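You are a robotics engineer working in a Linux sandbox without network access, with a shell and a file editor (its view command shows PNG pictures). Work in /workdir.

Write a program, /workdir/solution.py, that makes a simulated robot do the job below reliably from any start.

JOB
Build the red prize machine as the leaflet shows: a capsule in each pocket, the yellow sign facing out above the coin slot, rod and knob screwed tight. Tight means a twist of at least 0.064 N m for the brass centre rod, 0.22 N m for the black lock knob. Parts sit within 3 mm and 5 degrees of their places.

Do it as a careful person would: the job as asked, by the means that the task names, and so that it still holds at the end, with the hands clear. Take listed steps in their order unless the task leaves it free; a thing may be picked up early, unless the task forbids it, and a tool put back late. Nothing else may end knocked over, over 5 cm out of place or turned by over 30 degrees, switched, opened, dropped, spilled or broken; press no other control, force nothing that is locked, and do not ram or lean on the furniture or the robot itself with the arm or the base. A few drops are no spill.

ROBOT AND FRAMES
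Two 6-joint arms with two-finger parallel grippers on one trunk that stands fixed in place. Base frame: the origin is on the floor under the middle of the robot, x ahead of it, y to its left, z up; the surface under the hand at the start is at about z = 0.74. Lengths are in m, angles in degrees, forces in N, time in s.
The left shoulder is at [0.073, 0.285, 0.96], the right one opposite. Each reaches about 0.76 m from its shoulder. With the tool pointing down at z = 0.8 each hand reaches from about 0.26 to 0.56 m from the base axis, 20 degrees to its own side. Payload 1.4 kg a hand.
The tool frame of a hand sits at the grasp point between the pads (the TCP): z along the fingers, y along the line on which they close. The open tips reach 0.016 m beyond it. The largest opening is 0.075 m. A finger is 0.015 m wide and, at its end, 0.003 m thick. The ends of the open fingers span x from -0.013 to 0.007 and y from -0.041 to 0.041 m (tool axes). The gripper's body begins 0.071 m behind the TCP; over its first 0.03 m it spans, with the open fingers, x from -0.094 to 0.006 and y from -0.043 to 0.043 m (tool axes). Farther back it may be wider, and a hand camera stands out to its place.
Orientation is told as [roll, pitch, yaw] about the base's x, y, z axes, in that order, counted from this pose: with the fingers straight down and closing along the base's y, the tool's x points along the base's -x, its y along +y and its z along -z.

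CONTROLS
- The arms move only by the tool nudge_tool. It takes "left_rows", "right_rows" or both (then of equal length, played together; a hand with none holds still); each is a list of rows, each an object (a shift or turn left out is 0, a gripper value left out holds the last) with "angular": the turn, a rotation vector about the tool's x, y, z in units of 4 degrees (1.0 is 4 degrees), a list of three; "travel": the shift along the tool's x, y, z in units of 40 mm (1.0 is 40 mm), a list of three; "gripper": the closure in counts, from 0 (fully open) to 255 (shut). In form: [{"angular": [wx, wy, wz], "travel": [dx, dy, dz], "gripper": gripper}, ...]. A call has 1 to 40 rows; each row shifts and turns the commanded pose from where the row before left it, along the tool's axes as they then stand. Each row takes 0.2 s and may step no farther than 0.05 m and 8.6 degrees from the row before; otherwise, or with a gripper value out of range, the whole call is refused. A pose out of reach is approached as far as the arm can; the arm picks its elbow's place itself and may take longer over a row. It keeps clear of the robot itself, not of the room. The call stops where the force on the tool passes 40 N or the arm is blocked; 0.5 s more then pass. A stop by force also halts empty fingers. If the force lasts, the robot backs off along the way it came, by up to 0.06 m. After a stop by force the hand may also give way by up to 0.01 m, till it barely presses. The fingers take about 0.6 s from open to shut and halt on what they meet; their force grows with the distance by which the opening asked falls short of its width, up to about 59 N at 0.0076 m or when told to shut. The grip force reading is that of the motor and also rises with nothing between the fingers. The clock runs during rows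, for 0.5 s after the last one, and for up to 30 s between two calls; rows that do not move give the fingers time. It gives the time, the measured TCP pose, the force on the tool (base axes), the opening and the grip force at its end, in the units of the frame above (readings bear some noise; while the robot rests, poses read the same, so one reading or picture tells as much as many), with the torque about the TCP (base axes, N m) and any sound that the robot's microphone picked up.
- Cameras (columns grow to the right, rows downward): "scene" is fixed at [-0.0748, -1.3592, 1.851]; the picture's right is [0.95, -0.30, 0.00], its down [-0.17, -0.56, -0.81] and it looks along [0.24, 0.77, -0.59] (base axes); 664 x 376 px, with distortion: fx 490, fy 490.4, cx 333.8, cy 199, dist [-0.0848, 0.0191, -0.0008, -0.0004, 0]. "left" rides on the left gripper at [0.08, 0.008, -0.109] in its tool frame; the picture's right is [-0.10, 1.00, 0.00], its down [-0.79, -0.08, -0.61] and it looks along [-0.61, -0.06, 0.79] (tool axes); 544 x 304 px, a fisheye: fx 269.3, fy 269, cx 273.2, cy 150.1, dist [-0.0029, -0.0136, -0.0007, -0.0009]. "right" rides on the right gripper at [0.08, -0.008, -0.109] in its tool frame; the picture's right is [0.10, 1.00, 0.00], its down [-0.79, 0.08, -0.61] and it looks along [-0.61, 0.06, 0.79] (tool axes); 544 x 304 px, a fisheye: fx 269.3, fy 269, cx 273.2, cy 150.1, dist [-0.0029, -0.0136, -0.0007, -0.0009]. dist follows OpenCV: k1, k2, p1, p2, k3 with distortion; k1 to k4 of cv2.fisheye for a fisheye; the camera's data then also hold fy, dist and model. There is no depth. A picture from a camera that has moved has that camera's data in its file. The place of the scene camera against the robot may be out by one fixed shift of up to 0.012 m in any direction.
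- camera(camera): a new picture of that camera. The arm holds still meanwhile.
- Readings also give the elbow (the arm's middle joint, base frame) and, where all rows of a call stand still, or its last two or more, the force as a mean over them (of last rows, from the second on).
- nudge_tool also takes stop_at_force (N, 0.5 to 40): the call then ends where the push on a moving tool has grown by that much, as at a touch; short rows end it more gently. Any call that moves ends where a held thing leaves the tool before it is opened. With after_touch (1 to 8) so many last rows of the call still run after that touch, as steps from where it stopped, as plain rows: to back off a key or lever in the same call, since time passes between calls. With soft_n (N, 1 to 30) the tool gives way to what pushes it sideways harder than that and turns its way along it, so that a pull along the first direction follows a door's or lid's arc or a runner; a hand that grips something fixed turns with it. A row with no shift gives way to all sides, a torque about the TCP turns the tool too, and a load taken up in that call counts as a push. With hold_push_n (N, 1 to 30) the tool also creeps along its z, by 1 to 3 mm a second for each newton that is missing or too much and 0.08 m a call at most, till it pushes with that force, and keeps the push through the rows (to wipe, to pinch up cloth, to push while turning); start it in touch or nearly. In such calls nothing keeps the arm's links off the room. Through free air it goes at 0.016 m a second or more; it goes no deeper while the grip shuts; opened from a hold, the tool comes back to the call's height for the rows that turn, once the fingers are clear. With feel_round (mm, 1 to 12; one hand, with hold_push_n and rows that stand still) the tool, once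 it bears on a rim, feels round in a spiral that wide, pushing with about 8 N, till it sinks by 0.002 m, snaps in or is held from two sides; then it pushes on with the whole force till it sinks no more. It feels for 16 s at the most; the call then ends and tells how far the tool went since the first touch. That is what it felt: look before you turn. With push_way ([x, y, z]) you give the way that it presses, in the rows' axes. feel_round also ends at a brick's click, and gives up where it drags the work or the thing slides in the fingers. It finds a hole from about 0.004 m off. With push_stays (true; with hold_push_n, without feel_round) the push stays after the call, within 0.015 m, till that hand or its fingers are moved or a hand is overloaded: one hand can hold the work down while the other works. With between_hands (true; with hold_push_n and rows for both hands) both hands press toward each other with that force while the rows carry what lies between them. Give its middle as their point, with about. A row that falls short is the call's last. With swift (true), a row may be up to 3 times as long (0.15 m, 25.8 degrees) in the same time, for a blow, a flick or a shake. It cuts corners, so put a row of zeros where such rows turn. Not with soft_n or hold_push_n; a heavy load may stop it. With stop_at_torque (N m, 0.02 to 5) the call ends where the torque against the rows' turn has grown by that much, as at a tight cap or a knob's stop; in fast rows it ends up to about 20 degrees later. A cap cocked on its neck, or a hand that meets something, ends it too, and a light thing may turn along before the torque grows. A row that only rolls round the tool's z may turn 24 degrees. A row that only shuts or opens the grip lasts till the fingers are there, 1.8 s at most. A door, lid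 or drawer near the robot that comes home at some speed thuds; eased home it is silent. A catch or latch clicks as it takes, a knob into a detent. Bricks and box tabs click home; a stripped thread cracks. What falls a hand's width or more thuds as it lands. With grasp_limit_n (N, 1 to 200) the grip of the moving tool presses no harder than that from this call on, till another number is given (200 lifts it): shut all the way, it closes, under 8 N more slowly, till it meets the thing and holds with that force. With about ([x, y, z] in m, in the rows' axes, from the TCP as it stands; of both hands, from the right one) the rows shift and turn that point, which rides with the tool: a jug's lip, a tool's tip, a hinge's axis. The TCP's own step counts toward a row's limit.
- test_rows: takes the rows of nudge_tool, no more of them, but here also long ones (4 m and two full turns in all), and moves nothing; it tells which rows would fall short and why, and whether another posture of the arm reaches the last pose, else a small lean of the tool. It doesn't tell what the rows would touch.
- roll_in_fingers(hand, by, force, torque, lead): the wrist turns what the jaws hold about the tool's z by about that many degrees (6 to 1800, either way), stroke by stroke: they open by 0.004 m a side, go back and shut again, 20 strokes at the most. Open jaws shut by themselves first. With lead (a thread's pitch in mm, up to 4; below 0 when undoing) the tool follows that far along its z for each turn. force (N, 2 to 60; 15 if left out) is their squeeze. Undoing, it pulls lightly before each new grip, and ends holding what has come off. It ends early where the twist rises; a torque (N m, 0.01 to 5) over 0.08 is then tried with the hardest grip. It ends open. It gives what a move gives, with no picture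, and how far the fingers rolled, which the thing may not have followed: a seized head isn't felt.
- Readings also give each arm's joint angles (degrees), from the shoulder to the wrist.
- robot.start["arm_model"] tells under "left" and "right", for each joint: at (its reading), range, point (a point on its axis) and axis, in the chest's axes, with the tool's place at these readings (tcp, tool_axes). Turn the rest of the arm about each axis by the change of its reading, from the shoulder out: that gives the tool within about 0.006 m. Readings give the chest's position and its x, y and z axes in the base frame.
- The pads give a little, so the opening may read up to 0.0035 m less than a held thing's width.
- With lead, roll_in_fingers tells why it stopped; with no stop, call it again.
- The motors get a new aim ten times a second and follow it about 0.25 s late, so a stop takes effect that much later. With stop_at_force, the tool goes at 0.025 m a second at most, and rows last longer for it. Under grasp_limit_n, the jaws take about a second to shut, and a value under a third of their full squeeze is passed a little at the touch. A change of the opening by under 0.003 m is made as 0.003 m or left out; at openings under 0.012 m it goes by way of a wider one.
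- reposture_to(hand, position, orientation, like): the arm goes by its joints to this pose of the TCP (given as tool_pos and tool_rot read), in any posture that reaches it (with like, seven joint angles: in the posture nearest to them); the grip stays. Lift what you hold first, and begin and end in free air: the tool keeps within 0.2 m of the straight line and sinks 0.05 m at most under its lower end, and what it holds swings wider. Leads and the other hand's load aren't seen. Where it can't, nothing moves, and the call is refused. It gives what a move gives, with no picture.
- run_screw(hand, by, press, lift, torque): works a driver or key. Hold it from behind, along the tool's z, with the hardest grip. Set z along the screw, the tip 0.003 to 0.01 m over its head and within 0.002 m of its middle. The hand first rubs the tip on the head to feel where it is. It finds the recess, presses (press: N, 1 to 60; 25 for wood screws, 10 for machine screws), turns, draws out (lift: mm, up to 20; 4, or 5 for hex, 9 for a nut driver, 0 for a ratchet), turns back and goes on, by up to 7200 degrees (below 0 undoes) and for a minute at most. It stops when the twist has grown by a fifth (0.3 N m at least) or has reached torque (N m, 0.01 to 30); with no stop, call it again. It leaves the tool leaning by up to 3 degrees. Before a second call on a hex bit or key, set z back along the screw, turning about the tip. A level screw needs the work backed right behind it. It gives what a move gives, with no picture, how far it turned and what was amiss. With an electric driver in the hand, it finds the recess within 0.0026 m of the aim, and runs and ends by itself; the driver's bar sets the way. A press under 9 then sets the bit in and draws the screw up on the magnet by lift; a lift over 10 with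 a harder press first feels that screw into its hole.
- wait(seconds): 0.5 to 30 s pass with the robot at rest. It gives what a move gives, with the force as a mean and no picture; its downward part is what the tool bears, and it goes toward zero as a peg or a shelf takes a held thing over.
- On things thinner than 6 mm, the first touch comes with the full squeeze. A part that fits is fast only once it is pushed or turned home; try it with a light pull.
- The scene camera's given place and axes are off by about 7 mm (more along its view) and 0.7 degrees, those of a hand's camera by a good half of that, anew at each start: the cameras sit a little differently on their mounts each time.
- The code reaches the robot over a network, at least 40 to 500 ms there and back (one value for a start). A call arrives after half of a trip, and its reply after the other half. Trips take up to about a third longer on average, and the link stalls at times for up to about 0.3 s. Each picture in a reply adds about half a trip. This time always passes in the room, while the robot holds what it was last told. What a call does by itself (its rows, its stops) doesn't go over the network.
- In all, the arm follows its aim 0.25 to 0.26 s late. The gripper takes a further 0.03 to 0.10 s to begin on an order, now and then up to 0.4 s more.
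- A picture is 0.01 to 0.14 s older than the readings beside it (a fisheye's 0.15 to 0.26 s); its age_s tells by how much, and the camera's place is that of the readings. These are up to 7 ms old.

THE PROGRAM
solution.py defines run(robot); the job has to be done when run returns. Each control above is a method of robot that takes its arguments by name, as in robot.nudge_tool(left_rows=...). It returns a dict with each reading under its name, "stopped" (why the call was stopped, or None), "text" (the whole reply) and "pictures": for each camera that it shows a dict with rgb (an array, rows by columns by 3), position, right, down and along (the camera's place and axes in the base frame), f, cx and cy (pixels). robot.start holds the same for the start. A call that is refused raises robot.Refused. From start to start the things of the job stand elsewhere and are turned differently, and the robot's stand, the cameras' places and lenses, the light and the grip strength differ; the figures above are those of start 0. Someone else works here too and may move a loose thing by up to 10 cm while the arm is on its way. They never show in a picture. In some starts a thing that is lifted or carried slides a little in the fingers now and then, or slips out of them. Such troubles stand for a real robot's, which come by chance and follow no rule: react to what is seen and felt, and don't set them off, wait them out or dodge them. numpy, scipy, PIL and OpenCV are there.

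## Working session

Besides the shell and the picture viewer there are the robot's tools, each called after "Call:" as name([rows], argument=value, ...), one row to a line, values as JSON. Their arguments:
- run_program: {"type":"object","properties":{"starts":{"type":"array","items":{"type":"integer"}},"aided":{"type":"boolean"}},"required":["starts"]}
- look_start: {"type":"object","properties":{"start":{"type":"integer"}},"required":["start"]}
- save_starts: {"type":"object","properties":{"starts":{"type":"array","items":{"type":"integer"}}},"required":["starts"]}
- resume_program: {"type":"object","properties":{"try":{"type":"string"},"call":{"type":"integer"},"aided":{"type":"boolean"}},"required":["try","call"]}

Start 0 reads:
time_s: 0.0
left_tool_pos: [0.2737, 0.0204, 0.9986]
left_tool_rot: [-0.1, -0.6, -0.2]
left_contact_force: [0.1, -1.2, -0.7]
left_moment: [-0.02, 0.04, -0.03]
left_gripper_width: 0.0751
left_grip_force: 0.0
left_joint angles: [47.5, 24.4, 0.0, 70.5, 84.6, 90.3, 47.3]
left_elbow: [0.1471, 0.2049, 1.2]
right_tool_pos: [0.2812, -0.276, 0.9978]
right_tool_rot: [0.2, 0.3, 0.0]
right_contact_force: [-0.9, 0.4, -0.4]
right_moment: [0.01, 0.0, -0.03]
right_gripper_width: 0.0751
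right_grip_force: 0.0
right_joint angles: [5.0, -1.0, 0.0, 101.6, 79.7, 89.8, 5.1]
right_elbow: [0.0751, -0.299, 1.2239]
chest position: [0.0001, 0.0001, 0.9598]
chest axes: [[1.0, 0.0, 0.0], [0.0, 1.0, 0.0], [0.0, 0.0, 1.0]]
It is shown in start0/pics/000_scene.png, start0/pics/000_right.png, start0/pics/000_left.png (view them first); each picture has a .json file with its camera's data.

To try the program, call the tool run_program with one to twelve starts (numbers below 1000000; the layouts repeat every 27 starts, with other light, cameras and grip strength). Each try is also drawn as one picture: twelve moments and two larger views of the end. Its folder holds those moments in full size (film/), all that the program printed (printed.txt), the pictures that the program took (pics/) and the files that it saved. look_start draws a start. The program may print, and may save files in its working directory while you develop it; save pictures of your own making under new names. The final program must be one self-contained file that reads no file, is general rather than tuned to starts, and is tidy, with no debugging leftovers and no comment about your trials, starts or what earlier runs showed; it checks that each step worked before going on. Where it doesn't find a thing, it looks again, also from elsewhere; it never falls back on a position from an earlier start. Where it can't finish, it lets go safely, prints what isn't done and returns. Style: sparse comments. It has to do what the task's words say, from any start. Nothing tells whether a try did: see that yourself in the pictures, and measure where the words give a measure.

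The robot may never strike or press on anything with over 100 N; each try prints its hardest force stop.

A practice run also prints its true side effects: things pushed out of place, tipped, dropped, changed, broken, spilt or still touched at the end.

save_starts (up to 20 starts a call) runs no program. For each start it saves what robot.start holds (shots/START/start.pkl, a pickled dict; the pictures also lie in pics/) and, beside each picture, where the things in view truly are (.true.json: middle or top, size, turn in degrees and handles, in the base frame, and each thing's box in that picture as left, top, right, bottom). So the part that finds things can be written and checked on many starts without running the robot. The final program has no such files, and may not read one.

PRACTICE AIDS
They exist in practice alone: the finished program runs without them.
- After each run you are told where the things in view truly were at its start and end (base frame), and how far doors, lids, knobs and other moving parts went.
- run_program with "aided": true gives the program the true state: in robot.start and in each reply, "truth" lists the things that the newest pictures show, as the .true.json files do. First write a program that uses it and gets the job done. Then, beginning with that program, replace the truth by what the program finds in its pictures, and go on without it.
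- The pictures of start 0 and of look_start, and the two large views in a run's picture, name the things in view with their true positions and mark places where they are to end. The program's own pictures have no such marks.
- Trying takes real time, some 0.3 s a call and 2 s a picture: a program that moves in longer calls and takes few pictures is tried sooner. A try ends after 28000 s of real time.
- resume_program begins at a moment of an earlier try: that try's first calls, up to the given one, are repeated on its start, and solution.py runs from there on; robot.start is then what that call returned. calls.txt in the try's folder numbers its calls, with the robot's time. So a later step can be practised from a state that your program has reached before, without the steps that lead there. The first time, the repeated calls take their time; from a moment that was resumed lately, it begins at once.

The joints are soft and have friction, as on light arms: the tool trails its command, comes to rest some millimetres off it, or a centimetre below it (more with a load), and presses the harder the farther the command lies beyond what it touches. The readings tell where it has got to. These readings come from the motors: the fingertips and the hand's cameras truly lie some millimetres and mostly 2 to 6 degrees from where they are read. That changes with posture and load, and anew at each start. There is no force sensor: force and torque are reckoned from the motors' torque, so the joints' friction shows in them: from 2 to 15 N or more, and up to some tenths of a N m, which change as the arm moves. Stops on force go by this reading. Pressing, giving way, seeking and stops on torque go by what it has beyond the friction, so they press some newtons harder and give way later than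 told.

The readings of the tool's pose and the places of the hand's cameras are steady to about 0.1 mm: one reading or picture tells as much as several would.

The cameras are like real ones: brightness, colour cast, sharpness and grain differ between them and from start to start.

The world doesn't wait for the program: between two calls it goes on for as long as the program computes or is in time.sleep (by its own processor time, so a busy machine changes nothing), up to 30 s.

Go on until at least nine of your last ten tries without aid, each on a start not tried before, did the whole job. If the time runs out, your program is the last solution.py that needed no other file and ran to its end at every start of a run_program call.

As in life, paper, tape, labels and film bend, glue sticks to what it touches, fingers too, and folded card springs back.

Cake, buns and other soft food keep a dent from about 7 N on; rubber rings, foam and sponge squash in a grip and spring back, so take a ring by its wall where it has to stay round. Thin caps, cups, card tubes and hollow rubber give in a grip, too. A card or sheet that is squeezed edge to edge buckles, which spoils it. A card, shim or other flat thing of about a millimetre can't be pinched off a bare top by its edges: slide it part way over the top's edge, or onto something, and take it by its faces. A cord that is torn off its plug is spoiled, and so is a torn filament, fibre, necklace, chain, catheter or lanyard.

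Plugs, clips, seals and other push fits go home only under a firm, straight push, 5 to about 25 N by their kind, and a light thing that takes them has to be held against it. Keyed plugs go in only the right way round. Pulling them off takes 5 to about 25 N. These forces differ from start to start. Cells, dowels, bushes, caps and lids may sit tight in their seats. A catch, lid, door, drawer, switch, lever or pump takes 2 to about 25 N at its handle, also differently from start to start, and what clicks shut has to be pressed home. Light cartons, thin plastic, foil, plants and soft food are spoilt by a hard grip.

```bash
cd /workdir; ls -laR . | head -50; cat start0/pics/*.json; nproc; free -g; python3 -c "import cv2, scipy, numpy; print(cv2.__version__, scipy.__version__, numpy.__version__)"; pip list 2>/dev/null
```

```text
.:
total 16
drwxr-xr-x  4 agent agent 4096 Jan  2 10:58 .
drwxr-xr-x 22 root  root  4096 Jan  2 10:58 ..
drwxr-xr-x  2 agent agent 4096 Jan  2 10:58 pics
drwxr-xr-x  3 agent agent 4096 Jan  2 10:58 start0

./pics:
total 8
drwxr-xr-x 2 agent agent 4096 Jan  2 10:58 .
drwxr-xr-x 4 agent agent 4096 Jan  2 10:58 ..

./start0:
total 12
drwxr-xr-x 3 agent agent 4096 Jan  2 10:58 .
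drwxr-xr-x 4 agent agent 4096 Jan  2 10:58 ..
drwxr-xr-x 2 agent agent 4096 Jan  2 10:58 pics

./start0/pics:
total 940
drwxr-xr-x 2 agent agent   4096 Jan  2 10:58 .
drwxr-xr-x 3 agent agent   4096 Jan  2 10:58 ..
-rw-r--r-- 1 agent agent    277 Jan  1  1970 000_left.json
-rw-r--r-- 1 agent agent 263086 Jan  1  1970 000_left.png
-rw-r--r-- 1 agent agent    278 Jan  1  1970 000_right.json
-rw-r--r-- 1 agent agent 251230 Jan  1  1970 000_right.png
-rw-r--r-- 1 agent agent    277 Jan  1  1970 000_scene.json
-rw-r--r-- 1 agent agent 418779 Jan  1  1970 000_scene.png
{"position": [0.1932, 0.0294, 1.1063], "right": [0.1001, 0.995, 0.0001], "down": [0.7803, -0.0786, 0.6205], "along": [0.6174, -0.0621, -0.7842], "f": 269.3, "cx": 273.2, "cy": 150.1, "fy": 269.0, "dist": [-0.0029, -0.0136, -0.0007, -0.0009], "model": "fisheye", "age_s": 0.164}{"position": [0.2009, -0.2846, 1.1069], "right": [-0.0975, 0.9952, 0.0041], "down": [0.7892, 0.0748, 0.6096], "along": [0.6064, 0.0627, -0.7927], "f": 269.3, "cx": 273.2, "cy": 150.1, "fy": 269.0, "dist": [-0.0029, -0.0136, -0.0007, -0.0009], "model": "fisheye", "age_s": 0.168}{"position": [-0.0748, -1.3592, 1.851], "right": [0.9546, -0.298, 0.0], "down": [-0.1749, -0.5603, -0.8096], "along": [0.2412, 0.7728, -0.587], "f": 490.0, "cx": 333.8, "cy": 199.0, "fy": 490.4, "dist": [-0.0848, 0.0191, -0.0008, -0.0004, 0], "model": "radial", "age_s": 0.027}2
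               total        used        free      shared  buff/cache   available
Mem:               3           0           3           0           0           3
Swap:              0           0           0
4.12.0 1.16.1 2.3.5
```

View /workdir/start0/pics/000_scene.png

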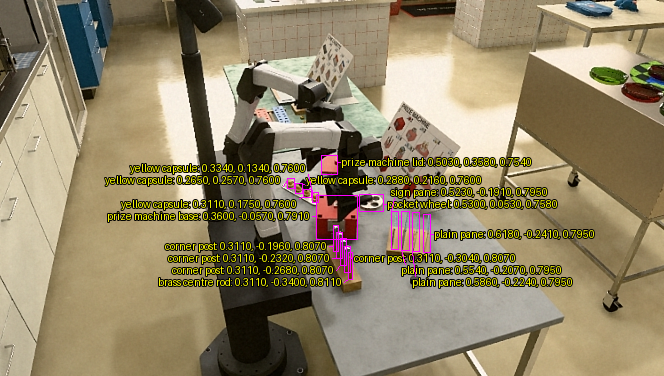

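View /workdir/start0/pics/000_right.png

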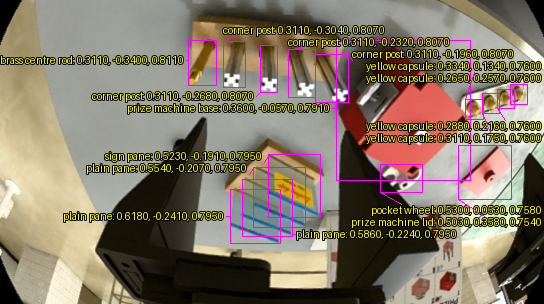

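View /workdir/start0/pics/000_left.png

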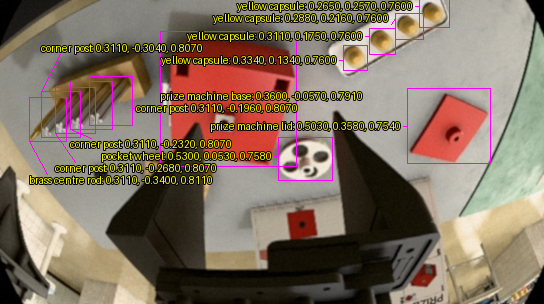

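Call:
save_starts(starts=[0,1,2,3,4,5,6,7,8,9,10,11,12,13,14,15,16,17,18,19])

```text
shots/0: start.pkl, pics/000_scene.true.json, pics/000_right.true.json, pics/000_left.true.json
shots/1: start.pkl, pics/000_scene.true.json, pics/000_right.true.json, pics/000_left.true.json
shots/2: start.pkl, pics/000_scene.true.json, pics/000_right.true.json, pics/000_left.true.json
shots/3: start.pkl, pics/000_scene.true.json, pics/000_right.true.json, pics/000_left.true.json
shots/4: start.pkl, pics/000_scene.true.json, pics/000_right.true.json, pics/000_left.true.json
shots/5: start.pkl, pics/000_scene.true.json, pics/000_right.true.json, pics/000_left.true.json
shots/6: start.pkl, pics/000_scene.true.json, pics/000_right.true.json, pics/000_left.true.json
shots/7: start.pkl, pics/000_scene.true.json, pics/000_right.true.json, pics/000_left.true.json
shots/8: start.pkl, pics/000_scene.true.json, pics/000_right.true.json, pics/000_left.true.json
shots/9: start.pkl, pics/000_scene.true.json, pics/000_right.true.json, pics/000_left.true.json
shots/10: start.pkl, pics/000_scene.true.json, pics/000_right.true.json, pics/000_left.true.json
shots/11: start.pkl, pics/000_scene.true.json, pics/000_right.true.json, pics/000_left.true.json
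shots/12: start.pkl, pics/000_scene.true.json, pics/000_right.true.json, pics/000_left.true.json
shots/13: start.pkl, pics/000_scene.true.json, pics/000_right.true.json, pics/000_left.true.json
shots/14: start.pkl, pics/000_scene.true.json, pics/000_right.true.json, pics/000_left.true.json
shots/15: start.pkl, pics/000_scene.true.json, pics/000_right.true.json, pics/000_left.true.json
shots/16: start.pkl, pics/000_scene.true.json, pics/000_right.true.json, pics/000_left.true.json
shots/17: start.pkl, pics/000_scene.true.json, pics/000_right.true.json, pics/000_left.true.json
shots/18: start.pkl, pics/000_scene.true.json, pics/000_right.true.json, pics/000_left.true.json
shots/19: start.pkl, pics/000_scene.true.json, pics/000_right.true.json, pics/000_left.true.json
```

```bash
cd /workdir; ls -R shots | head -40; cat shots/0/pics/*true.json | head -300
```

```text
shots:
0
1
10
11
12
13
14
15
16
17
18
19
2
3
4
5
6
7
8
9

shots/0:
pics
start.pkl

shots/0/pics:
000_left.json
000_left.png
000_left.true.json
000_right.json
000_right.png
000_right.true.json
000_scene.json
000_scene.png
000_scene.true.json

shots/1:
pics
start.pkl
{"time_s": 0.0, "things": [{"name": "prize machine base", "centre": [0.36, -0.057, 0.791], "size": [0.14, 0.162, 0.102], "yaw": -20.0, "tilt": 0, "foot_top_z": [0.74, 0.842], "box": [160, 31, 296, 166]}, {"name": "pocket wheel", "centre": [0.53, 0.053, 0.758], "size": [0.098, 0.098, 0.036], "yaw": -73.0, "tilt": 0, "foot_top_z": [0.74, 0.776], "box": [278, 137, 332, 180]}, {"name": "yellow capsule", "centre": [0.265, 0.257, 0.76], "size": [0.028, 0.028, 0.033], "yaw": -61.0, "tilt": 0, "foot_top_z": [0.744, 0.777], "box": [419, -1, 449, 27]}, {"name": "yellow capsule", "centre": [0.288, 0.216, 0.76], "size": [0.028, 0.028, 0.033], "yaw": -61.0, "tilt":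 0, "foot_top_z": [0.744, 0.777], "box": [395, 13, 423, 39]}, {"name": "yellow capsule", "centre": [0.311, 0.175, 0.76], "size": [0.028, 0.028, 0.033], "yaw": -61.0, "tilt": 0, "foot_top_z": [0.744, 0.777], "box": [369, 28, 395, 54]}, {"name": "yellow capsule", "centre": [0.334, 0.134, 0.76], "size": [0.028, 0.028, 0.033], "yaw": -61.0, "tilt": 0, "foot_top_z": [0.744, 0.777], "box": [343, 45, 367, 70]}, {"name": "corner post", "centre": [0.311, -0.196, 0.807], "size": [0.014, 0.014, 0.124], "yaw": -90.0, "tilt": 0, "foot_top_z": [0.745, 0.869], "box": [89, 76, 132, 125]}, {"name": "corner post", "centre": [0.311, -0.232, 0.807], "size": [0.014, 0.014, 0.124], "yaw": -90.0, "tilt": 0, "foot_top_z": [0.745, 0.869], "box": [70, 81, 112, 129]}, {"name": "corner post", "centre": [0.311, -0.268, 0.807], "size": [0.014, 0.014, 0.124], "yaw": -90.0, "tilt": 0, "foot_top_z": [0.745, 0.869], "box": [55, 87, 95, 133]}, {"name": "corner post", "centre": [0.311, -0.304, 0.807], "size": [0.014, 0.014, 0.124], "yaw": -90.0, "tilt": 0, "foot_top_z": [0.745, 0.869], "box": [41, 91, 80, 137]}, {"name": "sign pane", "centre": [0.523, -0.191, 0.795], "size": [0.106, 0.003, 0.1], "yaw": -118.0, "tilt": 3, "foot_top_z": [0.745, 0.844]}, {"name": "plain pane", "centre": [0.554, -0.207, 0.795], "size": [0.106, 0.003, 0.1], "yaw": -118.0, "tilt": 3, "foot_top_z": [0.745, 0.844]}, {"name": "plain pane", "centre": [0.586, -0.224, 0.795], "size": [0.106, 0.003, 0.1], "yaw": -118.0, "tilt": 3, "foot_top_z": [0.745, 0.844]}, {"name": "plain pane", "centre": [0.618, -0.241, 0.795], "size": [0.106, 0.003, 0.1], "yaw": -118.0, "tilt": 3, "foot_top_z": [0.745, 0.844]}, {"name": "prize machine lid", "centre": [0.503, 0.358, 0.754], "size": [0.14, 0.14, 0.028], "yaw": -21.0, "tilt": 0, "foot_top_z": [0.74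, 0.768], "box": [407, 88, 490, 163]}, {"name": "brass centre rod", "centre": [0.311, -0.34, 0.811], "size": [0.012, 0.012, 0.133], "yaw": -90.0, "tilt": 0, "foot_top_z": [0.745, 0.878], "box": [29, 97, 66, 141]}]}{"time_s": 0.0, "things": [{"name": "prize machine base", "centre": [0.36, -0.057, 0.791], "size": [0.14, 0.162, 0.102], "yaw": -20.0, "tilt": 0, "foot_top_z": [0.74, 0.842], "box": [336, 40, 470, 180]}, {"name": "pocket wheel", "centre": [0.53, 0.053, 0.758], "size": [0.098, 0.098, 0.036], "yaw": -73.0, "tilt": 0, "foot_top_z": [0.74, 0.776], "box": [380, 164, 422, 192]}, {"name": "yellow capsule", "centre": [0.265, 0.257, 0.76], "size": [0.028, 0.028, 0.033], "yaw": -61.0, "tilt": 0, "foot_top_z": [0.744, 0.777], "box": [510, 84, 527, 104]}, {"name": "yellow capsule", "centre": [0.288, 0.216, 0.76], "size": [0.028, 0.028, 0.033], "yaw": -61.0, "tilt": 0, "foot_top_z": [0.744, 0.777], "box": [497, 89, 514, 108]}, {"name": "yellow capsule", "centre": [0.311, 0.175, 0.76], "size": [0.028, 0.028, 0.033], "yaw": -61.0, "tilt": 0, "foot_top_z": [0.744, 0.777], "box": [482, 93, 499, 113]}, {"name": "yellow capsule", "centre": [0.334, 0.134, 0.76], "size": [0.028, 0.028, 0.033], "yaw": -61.0, "tilt": 0, "foot_top_z": [0.744, 0.777], "box": [465, 99, 483, 119]}, {"name": "corner post", "centre": [0.311, -0.196, 0.807], "size": [0.014, 0.014, 0.124], "yaw": -90.0, "tilt": 0, "foot_top_z": [0.745, 0.869], "box": [315, 54, 348, 102]}, {"name": "corner post", "centre": [0.311, -0.232, 0.807], "size": [0.014, 0.014, 0.124], "yaw": -90.0, "tilt": 0, "foot_top_z": [0.745, 0.869], "box": [288, 49, 315, 97]}, {"name": "corner post", "centre": [0.311, -0.268, 0.807], "size": [0.014, 0.014, 0.124], "yaw": -90.0, "tilt": 0, "foot_top_z": [0.745, 0.869], "box": [260, 45, 277, 92]},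 {"name": "corner post", "centre": [0.311, -0.304, 0.807], "size": [0.014, 0.014, 0.124], "yaw": -90.0, "tilt": 0, "foot_top_z": [0.745, 0.869], "box": [223, 41, 245, 87]}, {"name": "sign pane", "centre": [0.523, -0.191, 0.795], "size": [0.106, 0.003, 0.1], "yaw": -118.0, "tilt": 3, "foot_top_z": [0.745, 0.844], "box": [268, 154, 320, 217]}, {"name": "plain pane", "centre": [0.554, -0.207, 0.795], "size": [0.106, 0.003, 0.1], "yaw": -118.0, "tilt": 3, "foot_top_z": [0.745, 0.844], "box": [253, 167, 305, 227]}, {"name": "plain pane", "centre": [0.586, -0.224, 0.795], "size": [0.106, 0.003, 0.1], "yaw": -118.0, "tilt": 3, "foot_top_z": [0.745, 0.844], "box": [242, 179, 292, 236]}, {"name": "plain pane", "centre": [0.618, -0.241, 0.795], "size": [0.106, 0.003, 0.1], "yaw": -118.0, "tilt": 3, "foot_top_z": [0.745, 0.844], "box": [230, 189, 280, 243]}, {"name": "prize machine lid", "centre": [0.503, 0.358, 0.754], "size": [0.14, 0.14, 0.028], "yaw": -21.0, "tilt": 0, "foot_top_z": [0.74, 0.768], "box": [458, 145, 511, 199]}, {"name": "brass centre rod", "centre": [0.311, -0.34, 0.811], "size": [0.012, 0.012, 0.133], "yaw": -90.0, "tilt": 0, "foot_top_z": [0.745, 0.878], "box": [188, 40, 216, 85]}]}{"time_s": 0.0, "things": [{"name": "prize machine base", "centre": [0.36, -0.057, 0.791], "size": [0.14, 0.162, 0.102], "yaw": -20.0, "tilt": 0, "foot_top_z": [0.74, 0.842], "box": [316, 195, 357, 239]}, {"name": "pocket wheel", "centre": [0.53, 0.053, 0.758], "size": [0.098, 0.098, 0.036], "yaw": -73.0, "tilt": 0, "foot_top_z": [0.74, 0.776], "box": [359, 194, 383, 211]}, {"name": "yellow capsule", "centre": [0.265, 0.257, 0.76], "size": [0.028, 0.028, 0.033], "yaw": -61.0, "tilt": 0, "foot_top_z": [0.744, 0.777], "box": [287, 178, 294, 188]}, {"name": "yellow capsule", "centre":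 [0.288, 0.216, 0.76], "size": [0.028, 0.028, 0.033], "yaw": -61.0, "tilt": 0, "foot_top_z": [0.744, 0.777], "box": [295, 183, 302, 193]}, {"name": "yellow capsule", "centre": [0.311, 0.175, 0.76], "size": [0.028, 0.028, 0.033], "yaw": -61.0, "tilt": 0, "foot_top_z": [0.744, 0.777], "box": [303, 189, 311, 197]}, {"name": "yellow capsule", "centre": [0.334, 0.134, 0.76], "size": [0.028, 0.028, 0.033], "yaw": -61.0, "tilt": 0, "foot_top_z": [0.744, 0.777], "box": [312, 192, 318, 202]}, {"name": "corner post", "centre": [0.311, -0.196, 0.807], "size": [0.014, 0.014, 0.124], "yaw": -90.0, "tilt": 0, "foot_top_z": [0.745, 0.869], "box": [333, 225, 338, 251]}, {"name": "corner post", "centre": [0.311, -0.232, 0.807], "size": [0.014, 0.014, 0.124], "yaw": -90.0, "tilt": 0, "foot_top_z": [0.745, 0.869], "box": [336, 232, 342, 258]}, {"name": "corner post", "centre": [0.311, -0.268, 0.807], "size": [0.014, 0.014, 0.124], "yaw": -90.0, "tilt": 0, "foot_top_z": [0.745, 0.869], "box": [340, 238, 346, 265]}, {"name": "corner post", "centre": [0.311, -0.304, 0.807], "size": [0.014, 0.014, 0.124], "yaw": -90.0, "tilt": 0, "foot_top_z": [0.745, 0.869], "box": [344, 246, 350, 272]}, {"name": "sign pane", "centre": [0.523, -0.191, 0.795], "size": [0.106, 0.003, 0.1], "yaw": -118.0, "tilt": 3, "foot_top_z": [0.745, 0.844], "box": [391, 211, 398, 249]}, {"name": "plain pane", "centre": [0.554, -0.207, 0.795], "size": [0.106, 0.003, 0.1], "yaw": -118.0, "tilt": 3, "foot_top_z": [0.745, 0.844], "box": [401, 211, 409, 250]}, {"name": "plain pane", "centre": [0.586, -0.224, 0.795], "size": [0.106, 0.003, 0.1], "yaw": -118.0, "tilt": 3, "foot_top_z": [0.745, 0.844], "box": [412, 212, 419, 251]}, {"name": "plain pane", "centre": [0.618, -0.241, 0.795], "size": [0.106, 0.003, 0.1], "yaw": -118.0,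 "tilt": 3, "foot_top_z": [0.745, 0.844], "box": [423, 214, 430, 252]}, {"name": "prize machine lid", "centre": [0.503, 0.358, 0.754], "size": [0.14, 0.14, 0.028], "yaw": -21.0, "tilt": 0, "foot_top_z": [0.74, 0.768], "box": [321, 155, 337, 174]}, {"name": "brass centre rod", "centre": [0.311, -0.34, 0.811], "size": [0.012, 0.012, 0.133], "yaw": -90.0, "tilt": 0, "foot_top_z": [0.745, 0.878], "box": [348, 252, 352, 279]}]}
```

Call:
save_starts(starts=[20,21,22,23,24,25,26,27,28,54])

```text
shots/20: start.pkl, pics/000_scene.true.json, pics/000_right.true.json, pics/000_left.true.json
shots/21: start.pkl, pics/000_scene.true.json, pics/000_right.true.json, pics/000_left.true.json
shots/22: start.pkl, pics/000_scene.true.json, pics/000_right.true.json, pics/000_left.true.json
shots/23: start.pkl, pics/000_scene.true.json, pics/000_right.true.json, pics/000_left.true.json
shots/24: start.pkl, pics/000_scene.true.json, pics/000_right.true.json, pics/000_left.true.json
shots/25: start.pkl, pics/000_scene.true.json, pics/000_right.true.json, pics/000_left.true.json
shots/26: start.pkl, pics/000_scene.true.json, pics/000_right.true.json, pics/000_left.true.json
shots/27: start.pkl, pics/000_scene.true.json, pics/000_right.true.json, pics/000_left.true.json
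shots/28: start.pkl, pics/000_scene.true.json, pics/000_right.true.json, pics/000_left.true.json
shots/54: start.pkl, pics/000_scene.true.json, pics/000_right.true.json, pics/000_left.true.json
```

```bash
cd /workdir; cat > tools_show.py <<'E'
import pickle, json, numpy as np
d=pickle.load(open('shots/0/start.pkl','rb'))
def sh(d,ind=0):
    for k,v in d.items():
        if isinstance(v,dict): print(' '*ind+k); sh(v,ind+2)
        elif isinstance(v,np.ndarray) and v.size>20: print(' '*ind+k,v.shape,v.dtype)
        else: print(' '*ind+k,repr(v))
sh(d)
E
python3 tools_show.py
python3 - <<'E'
import cv2
for n in ['scene','left','right']:
    im=cv2.imread(f'/workdir/shots/0/pics/000_{n}.png')
    cv2.imwrite(f'/tmp/s0_{n}.png',cv2.resize(im,None,fx=3,fy=3,interpolation=cv2.INTER_CUBIC))
E
```

```text
stopped None
text 'time_s: 0.0\nleft_tool_pos: [0.2737, 0.0204, 0.9986]\nleft_tool_rot: [-0.1, -0.6, -0.2]\nleft_contact_force: [0.1, -1.2, -0.7]\nleft_moment: [-0.02, 0.04, -0.03]\nleft_gripper_width: 0.0751\nleft_grip_force: 0.0\nleft_joint angles: [47.5, 24.4, 0.0, 70.5, 84.6, 90.3, 47.3]\nleft_elbow: [0.1471, 0.2049, 1.2]\nright_tool_pos: [0.2812, -0.276, 0.9978]\nright_tool_rot: [0.2, 0.3, 0.0]\nright_contact_force: [-0.9, 0.4, -0.4]\nright_moment: [0.01, 0.0, -0.03]\nright_gripper_width: 0.0751\nright_grip_force: 0.0\nright_joint angles: [5.0, -1.0, 0.0, 101.6, 79.7, 89.8, 5.1]\nright_elbow: [0.0751, -0.299, 1.2239]\nchest position: [0.0001, 0.0001, 0.9598]\nchest axes: [[1.0, 0.0, 0.0], [0.0, 1.0, 0.0], [0.0, 0.0, 1.0]]'
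time_s 0.0
left_tool_pos [0.2737, 0.0204, 0.9986]
left_tool_rot [-0.1, -0.6, -0.2]
left_contact_force [0.1, -1.2, -0.7]
left_moment [-0.02, 0.04, -0.03]
left_gripper_width 0.0751
left_grip_force 0.0
left_joint angles [47.5, 24.4, 0.0, 70.5, 84.6, 90.3, 47.3]
left_elbow [0.1471, 0.2049, 1.2]
right_tool_pos [0.2812, -0.276, 0.9978]
right_tool_rot [0.2, 0.3, 0.0]
right_contact_force [-0.9, 0.4, -0.4]
right_moment [0.01, 0.0, -0.03]
right_gripper_width 0.0751
right_grip_force 0.0
right_joint angles [5.0, -1.0, 0.0, 101.6, 79.7, 89.8, 5.1]
right_elbow [0.0751, -0.299, 1.2239]
chest position [0.0001, 0.0001, 0.9598]
chest axes [[1.0, 0.0, 0.0], [0.0, 1.0, 0.0], [0.0, 0.0, 1.0]]
pictures
  scene
    position array([-0.0748, -1.3592,  1.851 ])
    right array([ 0.9546, -0.298 ,  0.    ])
    down array([-0.1749, -0.5603, -0.8096])
    along array([ 0.2412,  0.7728, -0.587 ])
    f 490.0
    cx 333.8
    cy 199.0
    fy 490.4
    dist array([-0.0848,  0.0191, -0.0008, -0.0004,  0.    ])
    model 'radial'
    age_s 0.027
    rgb (376, 664, 3) uint8
  right
    position array([ 0.2009, -0.2846,  1.1069])
    right array([-0.0975,  0.9952,  0.0041])
    down array([0.7892, 0.0748, 0.6096])
    along array([ 0.6064,  0.0627, -0.7927])
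    f 269.3
    cx 273.2
    cy 150.1
    fy 269.0
    dist array([-0.0029, -0.0136, -0.0007, -0.0009])
    model 'fisheye'
    age_s 0.168
    rgb (304, 544, 3) uint8
  left
    position array([0.1932, 0.0294, 1.1063])
    right array([1.001e-01, 9.950e-01, 1.000e-04])
    down array([ 0.7803, -0.0786,  0.6205])
    along array([ 0.6174, -0.0621, -0.7842])
    f 269.3
    cx 273.2
    cy 150.1
    fy 269.0
    dist array([-0.0029, -0.0136, -0.0007, -0.0009])
    model 'fisheye'
    age_s 0.164
    rgb (304, 544, 3) uint8
arm_model
  left
    at [47.49, 24.44, 0.0, 70.47, 84.65, 90.34, 47.29]
    range [[-148.0, 173.0], [-88.0, 118.0], [0.0, 0.0], [2.0, 175.0], [-88.0, 88.0], [2.0, 178.0], [-118.0, 118.0]]
    point [[0.06, 0.3, -0.0409], [0.0735, 0.2852, 0.0], [0.0735, 0.2852, 0.0], [0.1473, 0.2047, 0.2403], [0.3157, 0.021, 0.2791], [0.3428, -0.0085, 0.2055], [0.3165, 0.0205, 0.1699]]
    axis [[0.0, 0.0, -1.0], [0.7371, 0.6758, 0.0], [0.0, 0.0, 0.0], [0.7371, 0.6758, 0.0], [0.7371, 0.6758, 0.0], [0.6757, -0.7371, 0.0077], [-0.0097, 0.0016, 1.0]]
    slides [False, False, False, False, False, False, False]
    tcp [0.2738, 0.0205, 0.0384]
    tool_axes [[-0.9999, 0.0035, -0.0097], [0.0035, 1.0, -0.0016], [0.0097, -0.0016, -1.0]]
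  right
    at [5.01, -1.0, 0.0, 101.59, 79.66, 89.78, 5.06]
    range [[-148.0, 173.0], [-88.0, 118.0], [0.0, 0.0], [2.0, 175.0], [-88.0, 88.0], [2.0, 178.0], [-118.0, 118.0]]
    point [[0.06, -0.3, -0.0409], [0.0799, -0.2982, 0.0], [0.0799, -0.2982, 0.0], [0.0753, -0.2986, 0.264], [0.3262, -0.2766, 0.2779], [0.3653, -0.2732, 0.2037], [0.3258, -0.2766, 0.1686]]
    axis [[0.0, 0.0, 1.0], [-0.0874, 0.9962, 0.0], [0.0, 0.0, 0.0], [-0.0874, 0.9962, 0.0], [-0.0874, 0.9962, 0.0], [-0.9962, -0.0874, 0.0043], [-0.0046, 0.0034, -1.0]]
    slides [False, False, False, False, False, False, False]
    tcp [0.2812, -0.2761, 0.0378]
    tool_axes [[-1.0, 0.0009, 0.0046], [0.0009, 1.0, 0.0034], [-0.0046, 0.0034, -1.0]]
```

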